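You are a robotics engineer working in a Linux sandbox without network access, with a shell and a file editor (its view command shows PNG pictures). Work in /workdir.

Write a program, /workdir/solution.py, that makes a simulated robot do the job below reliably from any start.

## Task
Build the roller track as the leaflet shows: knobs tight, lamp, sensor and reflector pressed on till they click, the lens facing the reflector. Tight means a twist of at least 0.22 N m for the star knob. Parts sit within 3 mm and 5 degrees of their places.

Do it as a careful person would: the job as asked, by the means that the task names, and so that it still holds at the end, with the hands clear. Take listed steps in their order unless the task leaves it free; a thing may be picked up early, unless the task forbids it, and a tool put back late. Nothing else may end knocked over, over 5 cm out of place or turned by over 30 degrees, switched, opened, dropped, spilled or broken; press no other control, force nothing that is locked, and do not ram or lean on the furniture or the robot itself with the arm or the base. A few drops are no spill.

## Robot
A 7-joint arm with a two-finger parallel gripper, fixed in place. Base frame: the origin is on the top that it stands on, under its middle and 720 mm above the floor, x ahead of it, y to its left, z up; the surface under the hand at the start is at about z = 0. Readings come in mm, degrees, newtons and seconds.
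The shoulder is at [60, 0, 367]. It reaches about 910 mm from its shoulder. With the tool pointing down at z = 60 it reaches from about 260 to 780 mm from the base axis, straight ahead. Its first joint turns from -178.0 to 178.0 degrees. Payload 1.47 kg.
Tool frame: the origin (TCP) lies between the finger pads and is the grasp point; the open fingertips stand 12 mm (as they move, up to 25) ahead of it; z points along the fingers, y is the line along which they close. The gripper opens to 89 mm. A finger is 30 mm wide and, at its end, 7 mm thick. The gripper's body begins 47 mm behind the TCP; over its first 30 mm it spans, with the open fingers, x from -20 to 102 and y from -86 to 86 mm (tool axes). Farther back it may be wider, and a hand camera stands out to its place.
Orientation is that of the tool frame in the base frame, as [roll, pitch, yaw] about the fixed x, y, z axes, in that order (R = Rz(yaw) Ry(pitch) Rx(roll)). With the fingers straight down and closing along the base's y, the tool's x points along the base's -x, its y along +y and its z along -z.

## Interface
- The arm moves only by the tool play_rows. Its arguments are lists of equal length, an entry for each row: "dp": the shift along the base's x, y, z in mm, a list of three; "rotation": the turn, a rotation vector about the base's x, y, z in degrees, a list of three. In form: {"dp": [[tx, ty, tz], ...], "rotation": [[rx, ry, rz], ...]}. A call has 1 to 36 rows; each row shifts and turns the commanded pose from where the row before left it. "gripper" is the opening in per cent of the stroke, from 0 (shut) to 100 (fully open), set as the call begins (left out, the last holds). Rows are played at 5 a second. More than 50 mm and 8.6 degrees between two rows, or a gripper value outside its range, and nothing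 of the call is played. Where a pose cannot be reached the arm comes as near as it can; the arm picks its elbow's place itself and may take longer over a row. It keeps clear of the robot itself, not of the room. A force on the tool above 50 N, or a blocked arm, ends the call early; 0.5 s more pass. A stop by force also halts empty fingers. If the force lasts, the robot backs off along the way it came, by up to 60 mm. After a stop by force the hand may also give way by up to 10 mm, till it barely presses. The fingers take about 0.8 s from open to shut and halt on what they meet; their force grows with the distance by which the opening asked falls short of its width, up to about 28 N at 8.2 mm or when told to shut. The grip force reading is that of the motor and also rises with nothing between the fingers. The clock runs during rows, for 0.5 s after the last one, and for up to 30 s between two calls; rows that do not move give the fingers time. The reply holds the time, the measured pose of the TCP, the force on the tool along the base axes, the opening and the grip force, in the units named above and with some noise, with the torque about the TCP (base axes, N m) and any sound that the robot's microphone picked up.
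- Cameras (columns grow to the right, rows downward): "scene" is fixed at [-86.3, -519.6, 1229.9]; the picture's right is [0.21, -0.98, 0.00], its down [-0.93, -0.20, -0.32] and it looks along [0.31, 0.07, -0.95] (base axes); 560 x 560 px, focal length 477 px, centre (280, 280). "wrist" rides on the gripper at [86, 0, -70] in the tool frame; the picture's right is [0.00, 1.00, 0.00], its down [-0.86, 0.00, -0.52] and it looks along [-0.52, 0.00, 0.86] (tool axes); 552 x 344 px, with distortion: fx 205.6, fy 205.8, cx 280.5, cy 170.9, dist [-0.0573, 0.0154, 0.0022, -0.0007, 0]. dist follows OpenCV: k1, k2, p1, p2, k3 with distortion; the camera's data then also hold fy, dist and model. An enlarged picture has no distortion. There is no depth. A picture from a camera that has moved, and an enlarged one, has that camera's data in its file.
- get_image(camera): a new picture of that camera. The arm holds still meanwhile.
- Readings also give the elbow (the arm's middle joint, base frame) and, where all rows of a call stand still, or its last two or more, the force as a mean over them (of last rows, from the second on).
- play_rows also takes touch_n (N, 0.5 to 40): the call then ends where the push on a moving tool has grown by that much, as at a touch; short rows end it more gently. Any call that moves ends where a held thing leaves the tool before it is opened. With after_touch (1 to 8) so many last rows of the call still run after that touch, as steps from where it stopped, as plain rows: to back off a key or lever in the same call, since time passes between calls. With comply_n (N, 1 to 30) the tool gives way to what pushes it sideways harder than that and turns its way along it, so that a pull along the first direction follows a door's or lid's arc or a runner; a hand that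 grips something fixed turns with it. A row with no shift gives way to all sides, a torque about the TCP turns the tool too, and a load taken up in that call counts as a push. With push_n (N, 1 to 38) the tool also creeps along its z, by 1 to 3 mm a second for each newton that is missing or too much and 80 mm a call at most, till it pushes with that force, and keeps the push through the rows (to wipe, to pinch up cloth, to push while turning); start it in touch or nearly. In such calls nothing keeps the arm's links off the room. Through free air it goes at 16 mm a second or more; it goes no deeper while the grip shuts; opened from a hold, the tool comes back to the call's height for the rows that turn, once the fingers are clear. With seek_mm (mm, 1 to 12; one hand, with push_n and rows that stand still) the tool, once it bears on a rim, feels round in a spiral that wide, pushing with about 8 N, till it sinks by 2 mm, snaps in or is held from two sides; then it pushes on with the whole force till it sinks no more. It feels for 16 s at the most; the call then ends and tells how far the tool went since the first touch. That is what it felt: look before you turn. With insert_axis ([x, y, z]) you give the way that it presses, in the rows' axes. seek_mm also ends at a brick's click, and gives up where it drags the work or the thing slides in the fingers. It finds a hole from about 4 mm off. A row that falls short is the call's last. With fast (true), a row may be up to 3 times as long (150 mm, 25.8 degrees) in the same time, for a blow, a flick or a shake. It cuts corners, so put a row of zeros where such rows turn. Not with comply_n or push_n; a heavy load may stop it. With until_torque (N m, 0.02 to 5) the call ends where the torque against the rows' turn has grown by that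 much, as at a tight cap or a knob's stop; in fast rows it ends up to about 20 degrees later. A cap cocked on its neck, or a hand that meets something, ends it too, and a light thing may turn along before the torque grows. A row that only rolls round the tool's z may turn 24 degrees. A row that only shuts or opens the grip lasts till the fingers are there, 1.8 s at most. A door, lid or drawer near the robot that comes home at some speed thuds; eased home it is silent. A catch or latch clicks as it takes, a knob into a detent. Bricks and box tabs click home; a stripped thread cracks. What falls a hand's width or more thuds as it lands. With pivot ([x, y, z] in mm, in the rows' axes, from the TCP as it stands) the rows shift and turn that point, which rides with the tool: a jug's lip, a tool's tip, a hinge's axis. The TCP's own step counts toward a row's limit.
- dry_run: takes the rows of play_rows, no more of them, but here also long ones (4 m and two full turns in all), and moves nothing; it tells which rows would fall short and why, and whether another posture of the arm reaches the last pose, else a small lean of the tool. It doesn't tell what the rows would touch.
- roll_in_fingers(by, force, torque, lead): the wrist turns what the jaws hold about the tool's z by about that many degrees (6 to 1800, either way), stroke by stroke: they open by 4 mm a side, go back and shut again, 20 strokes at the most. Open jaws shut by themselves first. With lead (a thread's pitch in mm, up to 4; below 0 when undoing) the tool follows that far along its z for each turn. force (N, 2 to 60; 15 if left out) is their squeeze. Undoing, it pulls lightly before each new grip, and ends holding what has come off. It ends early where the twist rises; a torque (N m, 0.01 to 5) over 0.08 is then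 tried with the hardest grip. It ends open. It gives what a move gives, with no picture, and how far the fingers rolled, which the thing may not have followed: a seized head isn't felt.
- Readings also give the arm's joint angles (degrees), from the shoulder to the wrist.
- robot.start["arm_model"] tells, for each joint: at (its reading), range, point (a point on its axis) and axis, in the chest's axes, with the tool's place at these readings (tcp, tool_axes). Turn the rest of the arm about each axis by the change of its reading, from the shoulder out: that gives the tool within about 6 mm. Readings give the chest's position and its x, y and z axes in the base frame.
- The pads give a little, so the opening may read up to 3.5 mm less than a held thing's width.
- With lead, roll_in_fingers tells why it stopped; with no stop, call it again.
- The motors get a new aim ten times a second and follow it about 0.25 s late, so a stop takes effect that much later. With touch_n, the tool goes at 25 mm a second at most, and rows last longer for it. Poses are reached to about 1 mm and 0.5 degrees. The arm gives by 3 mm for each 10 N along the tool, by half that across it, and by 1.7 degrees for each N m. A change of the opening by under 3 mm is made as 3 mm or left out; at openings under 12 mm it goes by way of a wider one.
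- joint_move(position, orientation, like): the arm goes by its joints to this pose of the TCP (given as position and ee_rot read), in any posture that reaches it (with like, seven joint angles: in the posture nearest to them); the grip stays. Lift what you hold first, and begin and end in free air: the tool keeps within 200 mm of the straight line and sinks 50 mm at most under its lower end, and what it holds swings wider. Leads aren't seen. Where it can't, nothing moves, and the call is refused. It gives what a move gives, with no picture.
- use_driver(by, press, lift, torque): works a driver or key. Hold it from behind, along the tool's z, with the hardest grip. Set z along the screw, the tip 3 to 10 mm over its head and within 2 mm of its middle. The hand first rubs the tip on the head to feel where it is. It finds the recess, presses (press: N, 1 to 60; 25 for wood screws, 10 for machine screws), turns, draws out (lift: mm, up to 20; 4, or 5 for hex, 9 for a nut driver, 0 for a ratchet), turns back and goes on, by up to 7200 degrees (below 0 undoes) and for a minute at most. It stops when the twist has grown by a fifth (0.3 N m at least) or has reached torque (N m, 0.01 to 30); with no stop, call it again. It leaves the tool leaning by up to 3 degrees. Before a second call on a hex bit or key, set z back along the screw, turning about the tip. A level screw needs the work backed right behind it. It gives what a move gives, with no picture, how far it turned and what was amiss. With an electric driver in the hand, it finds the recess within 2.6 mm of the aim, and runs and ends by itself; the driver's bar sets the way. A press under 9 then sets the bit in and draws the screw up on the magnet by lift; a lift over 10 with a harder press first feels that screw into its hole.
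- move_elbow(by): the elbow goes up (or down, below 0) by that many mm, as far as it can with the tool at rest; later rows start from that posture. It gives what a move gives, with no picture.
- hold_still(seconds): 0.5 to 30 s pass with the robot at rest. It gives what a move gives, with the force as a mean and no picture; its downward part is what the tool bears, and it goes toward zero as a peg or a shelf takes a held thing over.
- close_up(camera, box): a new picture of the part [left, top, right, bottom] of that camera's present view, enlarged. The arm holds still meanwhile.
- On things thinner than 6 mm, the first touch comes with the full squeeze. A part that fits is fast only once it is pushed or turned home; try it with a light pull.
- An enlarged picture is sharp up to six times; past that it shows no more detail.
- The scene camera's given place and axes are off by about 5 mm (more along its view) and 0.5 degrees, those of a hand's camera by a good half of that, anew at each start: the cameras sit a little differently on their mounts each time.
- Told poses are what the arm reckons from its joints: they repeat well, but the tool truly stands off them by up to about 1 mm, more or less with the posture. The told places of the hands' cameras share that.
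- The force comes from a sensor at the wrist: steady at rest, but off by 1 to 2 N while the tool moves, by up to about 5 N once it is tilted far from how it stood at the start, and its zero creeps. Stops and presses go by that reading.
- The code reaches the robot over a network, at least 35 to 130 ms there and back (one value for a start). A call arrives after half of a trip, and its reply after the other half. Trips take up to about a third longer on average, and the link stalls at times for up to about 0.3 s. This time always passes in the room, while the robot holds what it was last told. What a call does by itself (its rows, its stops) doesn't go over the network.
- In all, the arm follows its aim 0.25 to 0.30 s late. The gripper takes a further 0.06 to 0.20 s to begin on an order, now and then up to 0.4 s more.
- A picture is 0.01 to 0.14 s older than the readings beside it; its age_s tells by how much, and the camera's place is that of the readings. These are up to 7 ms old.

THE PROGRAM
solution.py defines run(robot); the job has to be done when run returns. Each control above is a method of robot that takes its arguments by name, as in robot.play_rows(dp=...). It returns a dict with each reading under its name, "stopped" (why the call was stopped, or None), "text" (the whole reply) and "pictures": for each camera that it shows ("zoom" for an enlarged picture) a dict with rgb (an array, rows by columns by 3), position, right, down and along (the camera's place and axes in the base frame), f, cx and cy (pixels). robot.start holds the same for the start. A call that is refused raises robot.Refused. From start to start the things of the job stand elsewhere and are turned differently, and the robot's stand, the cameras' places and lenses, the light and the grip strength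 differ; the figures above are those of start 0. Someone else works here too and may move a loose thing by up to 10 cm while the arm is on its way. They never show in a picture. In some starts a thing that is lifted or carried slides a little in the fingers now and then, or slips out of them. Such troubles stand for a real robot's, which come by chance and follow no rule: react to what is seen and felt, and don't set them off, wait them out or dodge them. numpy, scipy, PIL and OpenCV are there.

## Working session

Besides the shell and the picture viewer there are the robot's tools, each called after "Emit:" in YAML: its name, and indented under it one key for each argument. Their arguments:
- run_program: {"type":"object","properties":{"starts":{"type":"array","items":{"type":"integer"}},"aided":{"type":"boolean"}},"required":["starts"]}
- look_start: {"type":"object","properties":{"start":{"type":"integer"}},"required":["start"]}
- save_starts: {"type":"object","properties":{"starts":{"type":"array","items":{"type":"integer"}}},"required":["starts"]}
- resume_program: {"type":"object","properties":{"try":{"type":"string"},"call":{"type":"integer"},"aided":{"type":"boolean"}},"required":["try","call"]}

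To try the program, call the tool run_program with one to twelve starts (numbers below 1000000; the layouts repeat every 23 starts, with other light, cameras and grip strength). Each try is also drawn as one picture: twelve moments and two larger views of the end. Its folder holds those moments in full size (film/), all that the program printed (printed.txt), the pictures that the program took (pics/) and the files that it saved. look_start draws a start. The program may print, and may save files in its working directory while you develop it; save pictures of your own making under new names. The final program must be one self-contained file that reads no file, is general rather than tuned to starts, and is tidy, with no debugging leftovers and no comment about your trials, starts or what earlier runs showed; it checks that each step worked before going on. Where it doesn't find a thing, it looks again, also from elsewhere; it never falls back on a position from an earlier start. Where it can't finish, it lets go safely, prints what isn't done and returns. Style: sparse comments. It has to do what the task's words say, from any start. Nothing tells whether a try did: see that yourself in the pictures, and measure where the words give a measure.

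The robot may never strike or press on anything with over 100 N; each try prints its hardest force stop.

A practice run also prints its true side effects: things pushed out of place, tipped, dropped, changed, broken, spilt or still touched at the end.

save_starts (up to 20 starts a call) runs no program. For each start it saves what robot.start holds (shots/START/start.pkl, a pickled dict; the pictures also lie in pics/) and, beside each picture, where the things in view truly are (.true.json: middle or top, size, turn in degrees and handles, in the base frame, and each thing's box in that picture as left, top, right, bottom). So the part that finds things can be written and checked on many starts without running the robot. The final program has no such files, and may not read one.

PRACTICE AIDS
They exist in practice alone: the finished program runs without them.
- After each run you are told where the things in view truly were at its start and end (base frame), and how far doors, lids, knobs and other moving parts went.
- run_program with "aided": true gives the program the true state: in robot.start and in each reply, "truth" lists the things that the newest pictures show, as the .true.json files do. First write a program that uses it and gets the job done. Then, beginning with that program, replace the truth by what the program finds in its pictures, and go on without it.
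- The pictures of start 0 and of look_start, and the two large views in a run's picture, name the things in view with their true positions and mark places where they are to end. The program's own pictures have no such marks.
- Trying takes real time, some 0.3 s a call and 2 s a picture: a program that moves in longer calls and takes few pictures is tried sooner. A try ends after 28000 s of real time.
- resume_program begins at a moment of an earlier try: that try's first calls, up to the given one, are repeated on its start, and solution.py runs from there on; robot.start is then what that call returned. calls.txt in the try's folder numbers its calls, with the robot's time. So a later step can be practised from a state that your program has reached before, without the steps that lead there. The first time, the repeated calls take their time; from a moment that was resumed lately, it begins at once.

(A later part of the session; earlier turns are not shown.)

Emit:
run_program:
  starts: [122,124,125]

```text
start 122: the program ran to its end; ended at 1505 s after 718 calls; force stops 0; side effects: none; picture: runs/046_start122/film.png
truly, at the start (base frame, mm): steel roller middle [245.0, 95.0, 21.0], turned -90.0 degrees; steel roller middle [245.0, 33.0, 21.0], turned -90.0 degrees; steel roller middle [245.0, -29.0, 21.0], turned -90.0 degrees; steel roller middle [401.0, 95.0, 21.0], turned -90.0 degrees; steel roller middle [401.0, 33.0, 21.0], turned -90.0 degrees; brake roller middle [401.0, -29.0, 21.0], turned -90.0 degrees; guide rail middle [440.0, -229.0, 11.0], turned -84.0 degrees; guide rail middle [449.0, -622.0, 11.0], turned -88.0 degrees; end stop middle [283.0, -388.0, 23.0], turned 52.0 degrees; star knob middle [90.0, -289.0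, 18.0], turned 6.0 degrees; star knob middle [139.0, -720.0, 18.0], turned 147.0 degrees; star knob middle [215.0, -607.0, 18.0], turned 34.0 degrees; star knob middle [129.0, -445.0, 18.0], turned 37.0 degrees; light sensor middle [121.0, -774.0, 25.0], turned 66.0 degrees; reflector middle [134.0, -579.0, 27.0], turned -62.0 degrees; signal lamp middle [594.0, -513.0, 26.0], turned 135.0 degrees
truly, at the end (base frame, mm): steel roller middle [283.0, -160.0, 44.0], turned -90.0 degrees; steel roller middle [283.0, -265.0, 44.0], turned -90.0 degrees; steel roller middle [284.0, -212.0, 44.0], turned -90.0 degrees; steel roller middle [284.0, -368.0, 44.0], turned -90.0 degrees; steel roller middle [284.0, -316.0, 44.0], turned -90.0 degrees; brake roller middle [284.0, -419.0, 44.0], turned -90.0 degrees; guide rail middle [364.0, -291.0, 63.0], turned -90.0 degrees; guide rail middle [203.0, -291.0, 63.0], turned 90.0 degrees; end stop middle [283.0, -490.0, 75.0], turned 90.0 degrees; star knob middle [369.0, -200.0, 73.0], turned 177.0 degrees; star knob middle [197.0, -380.0, 73.0], turned -170.0 degrees; star knob middle [197.0, -200.0, 73.0], turned 46.0 degrees; star knob middle [369.0, -380.0, 73.0], turned 38.0 degrees; light sensor middle [198.0, -458.0, 77.0], turned -90.0 degrees; reflector middle [369.0, -458.0, 79.0], turned -90.0 degrees; signal lamp middle [369.0, -120.0, 78.0], turned 150.0 degrees
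Looking again, because the steel roller slipped out.

start 124: the program ran to its end; ended at 1554 s after 833 calls; force stops 0; side effects: none; picture: runs/046_start124/film.png
truly, at the start (base frame, mm): steel roller middle [245.0, 95.0, 21.0], turned -90.0 degrees; steel roller middle [133.0, -216.0, 15.0], turned 20.0 degrees; steel roller middle [230.0, -63.0, 21.0], turned -50.0 degrees; steel roller middle [431.0, 171.0, 15.0], turned 72.0 degrees; steel roller middle [401.0, 33.0, 21.0], turned -90.0 degrees; brake roller middle [418.0, -76.0, 15.0], turned -90.0 degrees; guide rail middle [447.0, -271.0, 11.0], turned -94.0 degrees; guide rail middle [534.0, -645.0, 11.0], turned 139.0 degrees; end stop middle [271.0, -656.0, 23.0], turned -155.0 degrees; star knob middle [294.0, -760.0, 18.0], turned 113.0 degrees; star knob middle [105.0, -452.0, 18.0], turned 145.0 degrees; star knob middle [274.0, -414.0, 18.0], turned -32.0 degrees; star knob middle [63.0, -697.0, 18.0], turned 129.0 degrees; light sensor middle [177.0, -610.0, 25.0], turned -29.0 degrees; reflector middle [164.0, -560.0, 27.0], turned 173.0 degrees; signal lamp middle [359.0, -749.0, 26.0], turned 132.0 degrees
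truly, at the end (base frame, mm): steel roller middle [284.0, -315.0, 44.0], turned -90.0 degrees; steel roller middle [283.0, -212.0, 44.0], turned 90.0 degrees; steel roller middle [283.0, -369.0, 44.0], turned -90.0 degrees; steel roller middle [283.0, -160.0, 44.0], turned -90.0 degrees; steel roller middle [284.0, -264.0, 44.0], turned -90.0 degrees; brake roller middle [283.0, -421.0, 44.0], turned -90.0 degrees; guide rail middle [363.0, -291.0, 63.0], turned -90.0 degrees; guide rail middle [204.0, -291.0, 63.0], turned 90.0 degrees; end stop middle [283.0, -491.0, 75.0], turned -90.0 degrees; star knob middle [197.0, -200.0, 73.0], turned -135.0 degrees; star knob middle [369.0, -200.0, 73.0], turned -59.0 degrees; star knob middle [197.0, -380.0, 73.0], turned -31.0 degrees; star knob middle [369.0, -380.0, 73.0], turned -143.0 degrees; light sensor middle [198.0, -458.0, 77.0], turned -90.0 degrees; reflector middle [369.0, -458.0, 79.0], turned -90.0 degrees; signal lamp middle [369.0, -120.0, 78.0], turned 162.0 degrees
Looking again, because the fingers missed the star knob.

start 125: the program ran to its end; ended at 1274 s after 664 calls; force stops 0; side effects: none; picture: runs/046_start125/film.png
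truly, at the start (base frame, mm): steel roller middle [216.0, -188.0, 15.0], turned -147.0 degrees; steel roller middle [185.0, 91.0, 21.0], turned -45.0 degrees; steel roller middle [229.0, 47.0, 21.0], turned -45.0 degrees; steel roller middle [305.0, 358.0, 15.0], turned 72.0 degrees; steel roller middle [295.0, 201.0, 21.0], turned -45.0 degrees; brake roller middle [339.0, 157.0, 21.0], turned -45.0 degrees; guide rail middle [487.0, 49.0, 11.0], turned -51.0 degrees; guide rail middle [797.0, -197.0, 11.0], turned -40.0 degrees; end stop middle [552.0, -565.0, 23.0], turned 92.0 degrees; star knob middle [587.0, -489.0, 18.0], turned 146.0 degrees; star knob middle [336.0, -224.0, 18.0], turned -98.0 degrees; star knob middle [704.0, -497.0, 18.0], turned -113.0 degrees; star knob middle [707.0, -254.0, 18.0], turned 160.0 degrees; light sensor middle [707.0, -355.0, 25.0], turned 173.0 degrees; reflector middle [486.0, -356.0, 27.0], turned 178.0 degrees; signal lamp middle [449.0, -126.0, 26.0], turned 0.0 degrees
truly, at the end (base frame, mm): steel roller middle [349.0, -18.0, 44.0], turned -45.0 degrees; steel roller middle [497.0, -166.0, 44.0], turned -45.0 degrees; steel roller middle [460.0, -128.0, 44.0], turned -45.0 degrees; steel roller middle [424.0, -92.0, 44.0], turned -45.0 degrees; steel roller middle [385.0, -55.0, 44.0], turned -45.0 degrees; brake roller middle [533.0, -202.0, 44.0], turned -45.0 degrees; guide rail middle [385.0, -168.0, 63.0], turned 135.0 degrees; guide rail middle [498.0, -55.0, 63.0], turned -46.0 degrees; end stop middle [582.0, -252.0, 75.0], turned 134.0 degrees; star knob middle [316.0, -108.0, 73.0], turned 138.0 degrees; star knob middle [438.0, 14.0, 73.0], turned 44.0 degrees; star knob middle [443.0, -235.0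, 73.0], turned -1.0 degrees; star knob middle [565.0, -114.0, 73.0], turned 146.0 degrees; light sensor middle [500.0, -290.0, 77.0], turned -45.0 degrees; reflector middle [620.0, -169.0, 79.0], turned -45.0 degrees; signal lamp middle [381.0, 70.0, 78.0], turned 134.0 degrees
```

View /workdir/runs/045_start119/film.png

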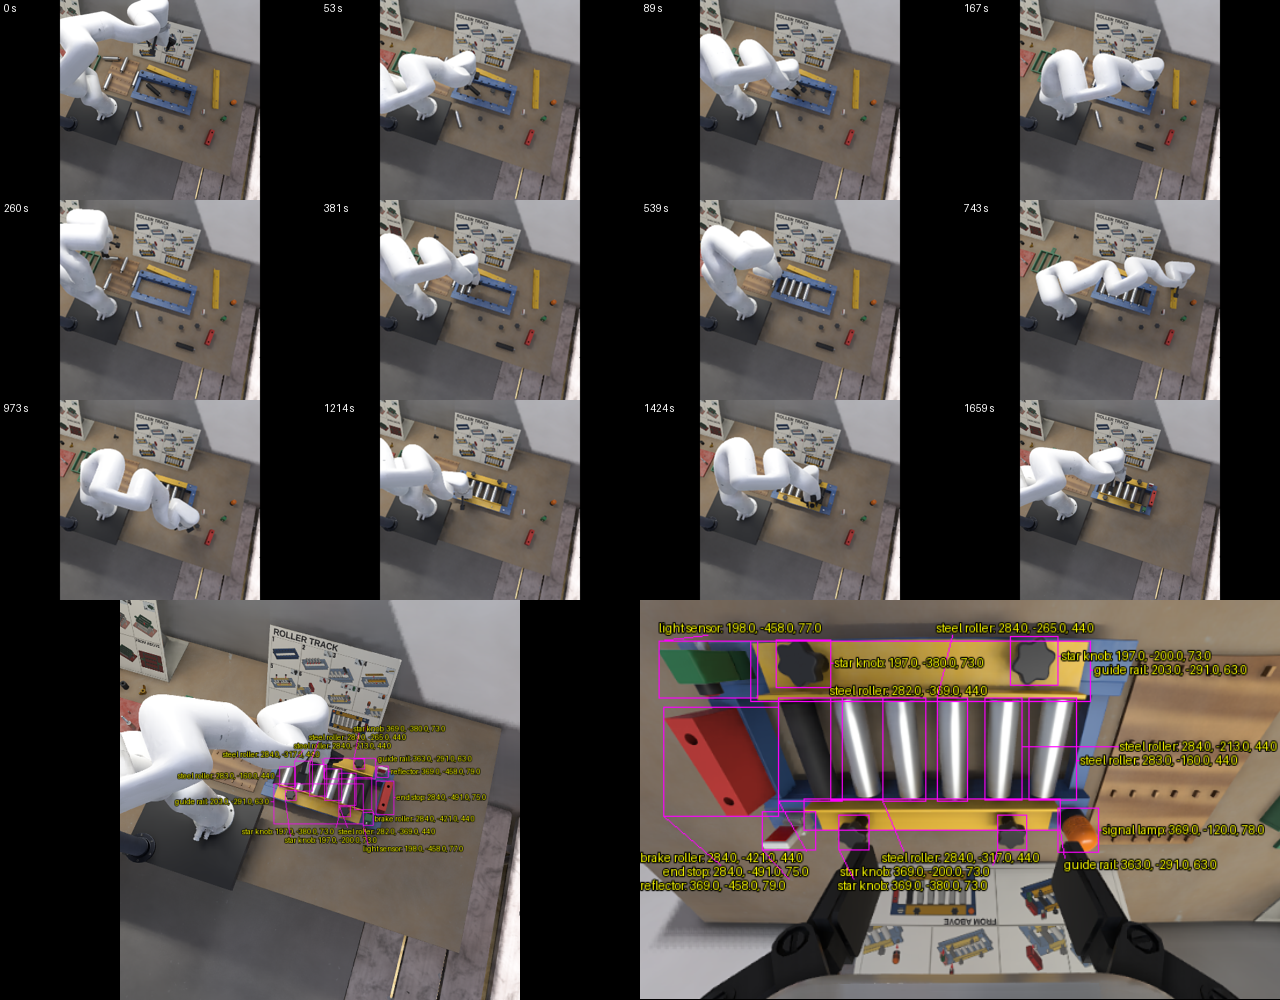

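```bash
cd /workdir && cmp solution.py tmp/final_v5.py && for d in runs/045_* runs/046_*; do echo "== $d"; cat $d/printed.txt; done
```

```text
== runs/045_start114
== runs/045_start115
== runs/045_start116
== runs/045_start117
Looking again, because the fingers missed the guide rail.
== runs/045_start119
Looking again, because the steel roller slipped out.
Looking again, because the brake roller slipped out.
Looking again, because the guide rail slipped out.
== runs/045_start120
Looking again, because the light sensor slipped out.
== runs/045_start121
Looking again, because the fingers missed the steel roller.
== runs/045_start123
== runs/046_start122
Looking again, because the steel roller slipped out.
== runs/046_start124
Looking again, because the fingers missed the star knob.
== runs/046_start125
```

```bash
cd /workdir && grep -nE "open\(|imwrite|pickle|truth|np\.load|np\.save|\.json|TODO|debug|trial" solution.py | head; echo ---; grep -nE "^(import|from) " solution.py; echo ---; grep -n "print(" solution.py; echo ---; grep -nE "#" solution.py | head -30; cmp solution.py tmp/final_v5.py && echo same
```

```text
---
2:import collections
3:import contextlib
4:import functools
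5:import itertools
7:import cv2
8:import numpy as np
9:from scipy import ndimage
10:from scipy.spatial import ConvexHull
11:from scipy.spatial.transform import Rotation
---
2228:                print(f"Looking again, because {trouble}.")
2245:        print(f"Stopped, because {trouble}. Not done: {', '.join(left)}.")
---
16:# ---------------------------------------------------------------- geometry (mm, degrees)
224:# ---------------------------------------------------------------- the things and the hand
378:# ---------------------------------------------------------------- pictures and pose fitting
388:# How well a colour suits each name, from its brightness and its red and blue against green, all relative to the table.
403:GLOSSY = {"steel": 5, "orange": 8}  # the width of the rim in which they mirror the surroundings
550:                if tone == "black":  # it takes on the hue of bright things nearby
636:# ---------------------------------------------------------------- finding things
969:# ---------------------------------------------------------------- the arm
1171:# ---------------------------------------------------------------- planning
1174:REGRIP, DRAG, RIGHTING = 6.0, 7.0, 25.0  # the costs of setting a part down anew, of dragging it, and of each turn toward upright
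1446:        body = body[gaps(body, bodies, 1) > 0]  # a peg may stand in it
1629:# ---------------------------------------------------------------- the job
1658:THREAD = 6.2  # mm, at one turn each
1659:TIGHT = 0.22  # N m
1681:    # ------------------------------------------------------------ looking
1734:        # Far and close views tell the yaw equally well; the close ones tell the rest best.
1862:    # ------------------------------------------------------------ moving
1956:            thing.failed += [grasp.T] * 2  # it stays marked if the arm doesn't get there
2052:    # ------------------------------------------------------------ fitting
same
```

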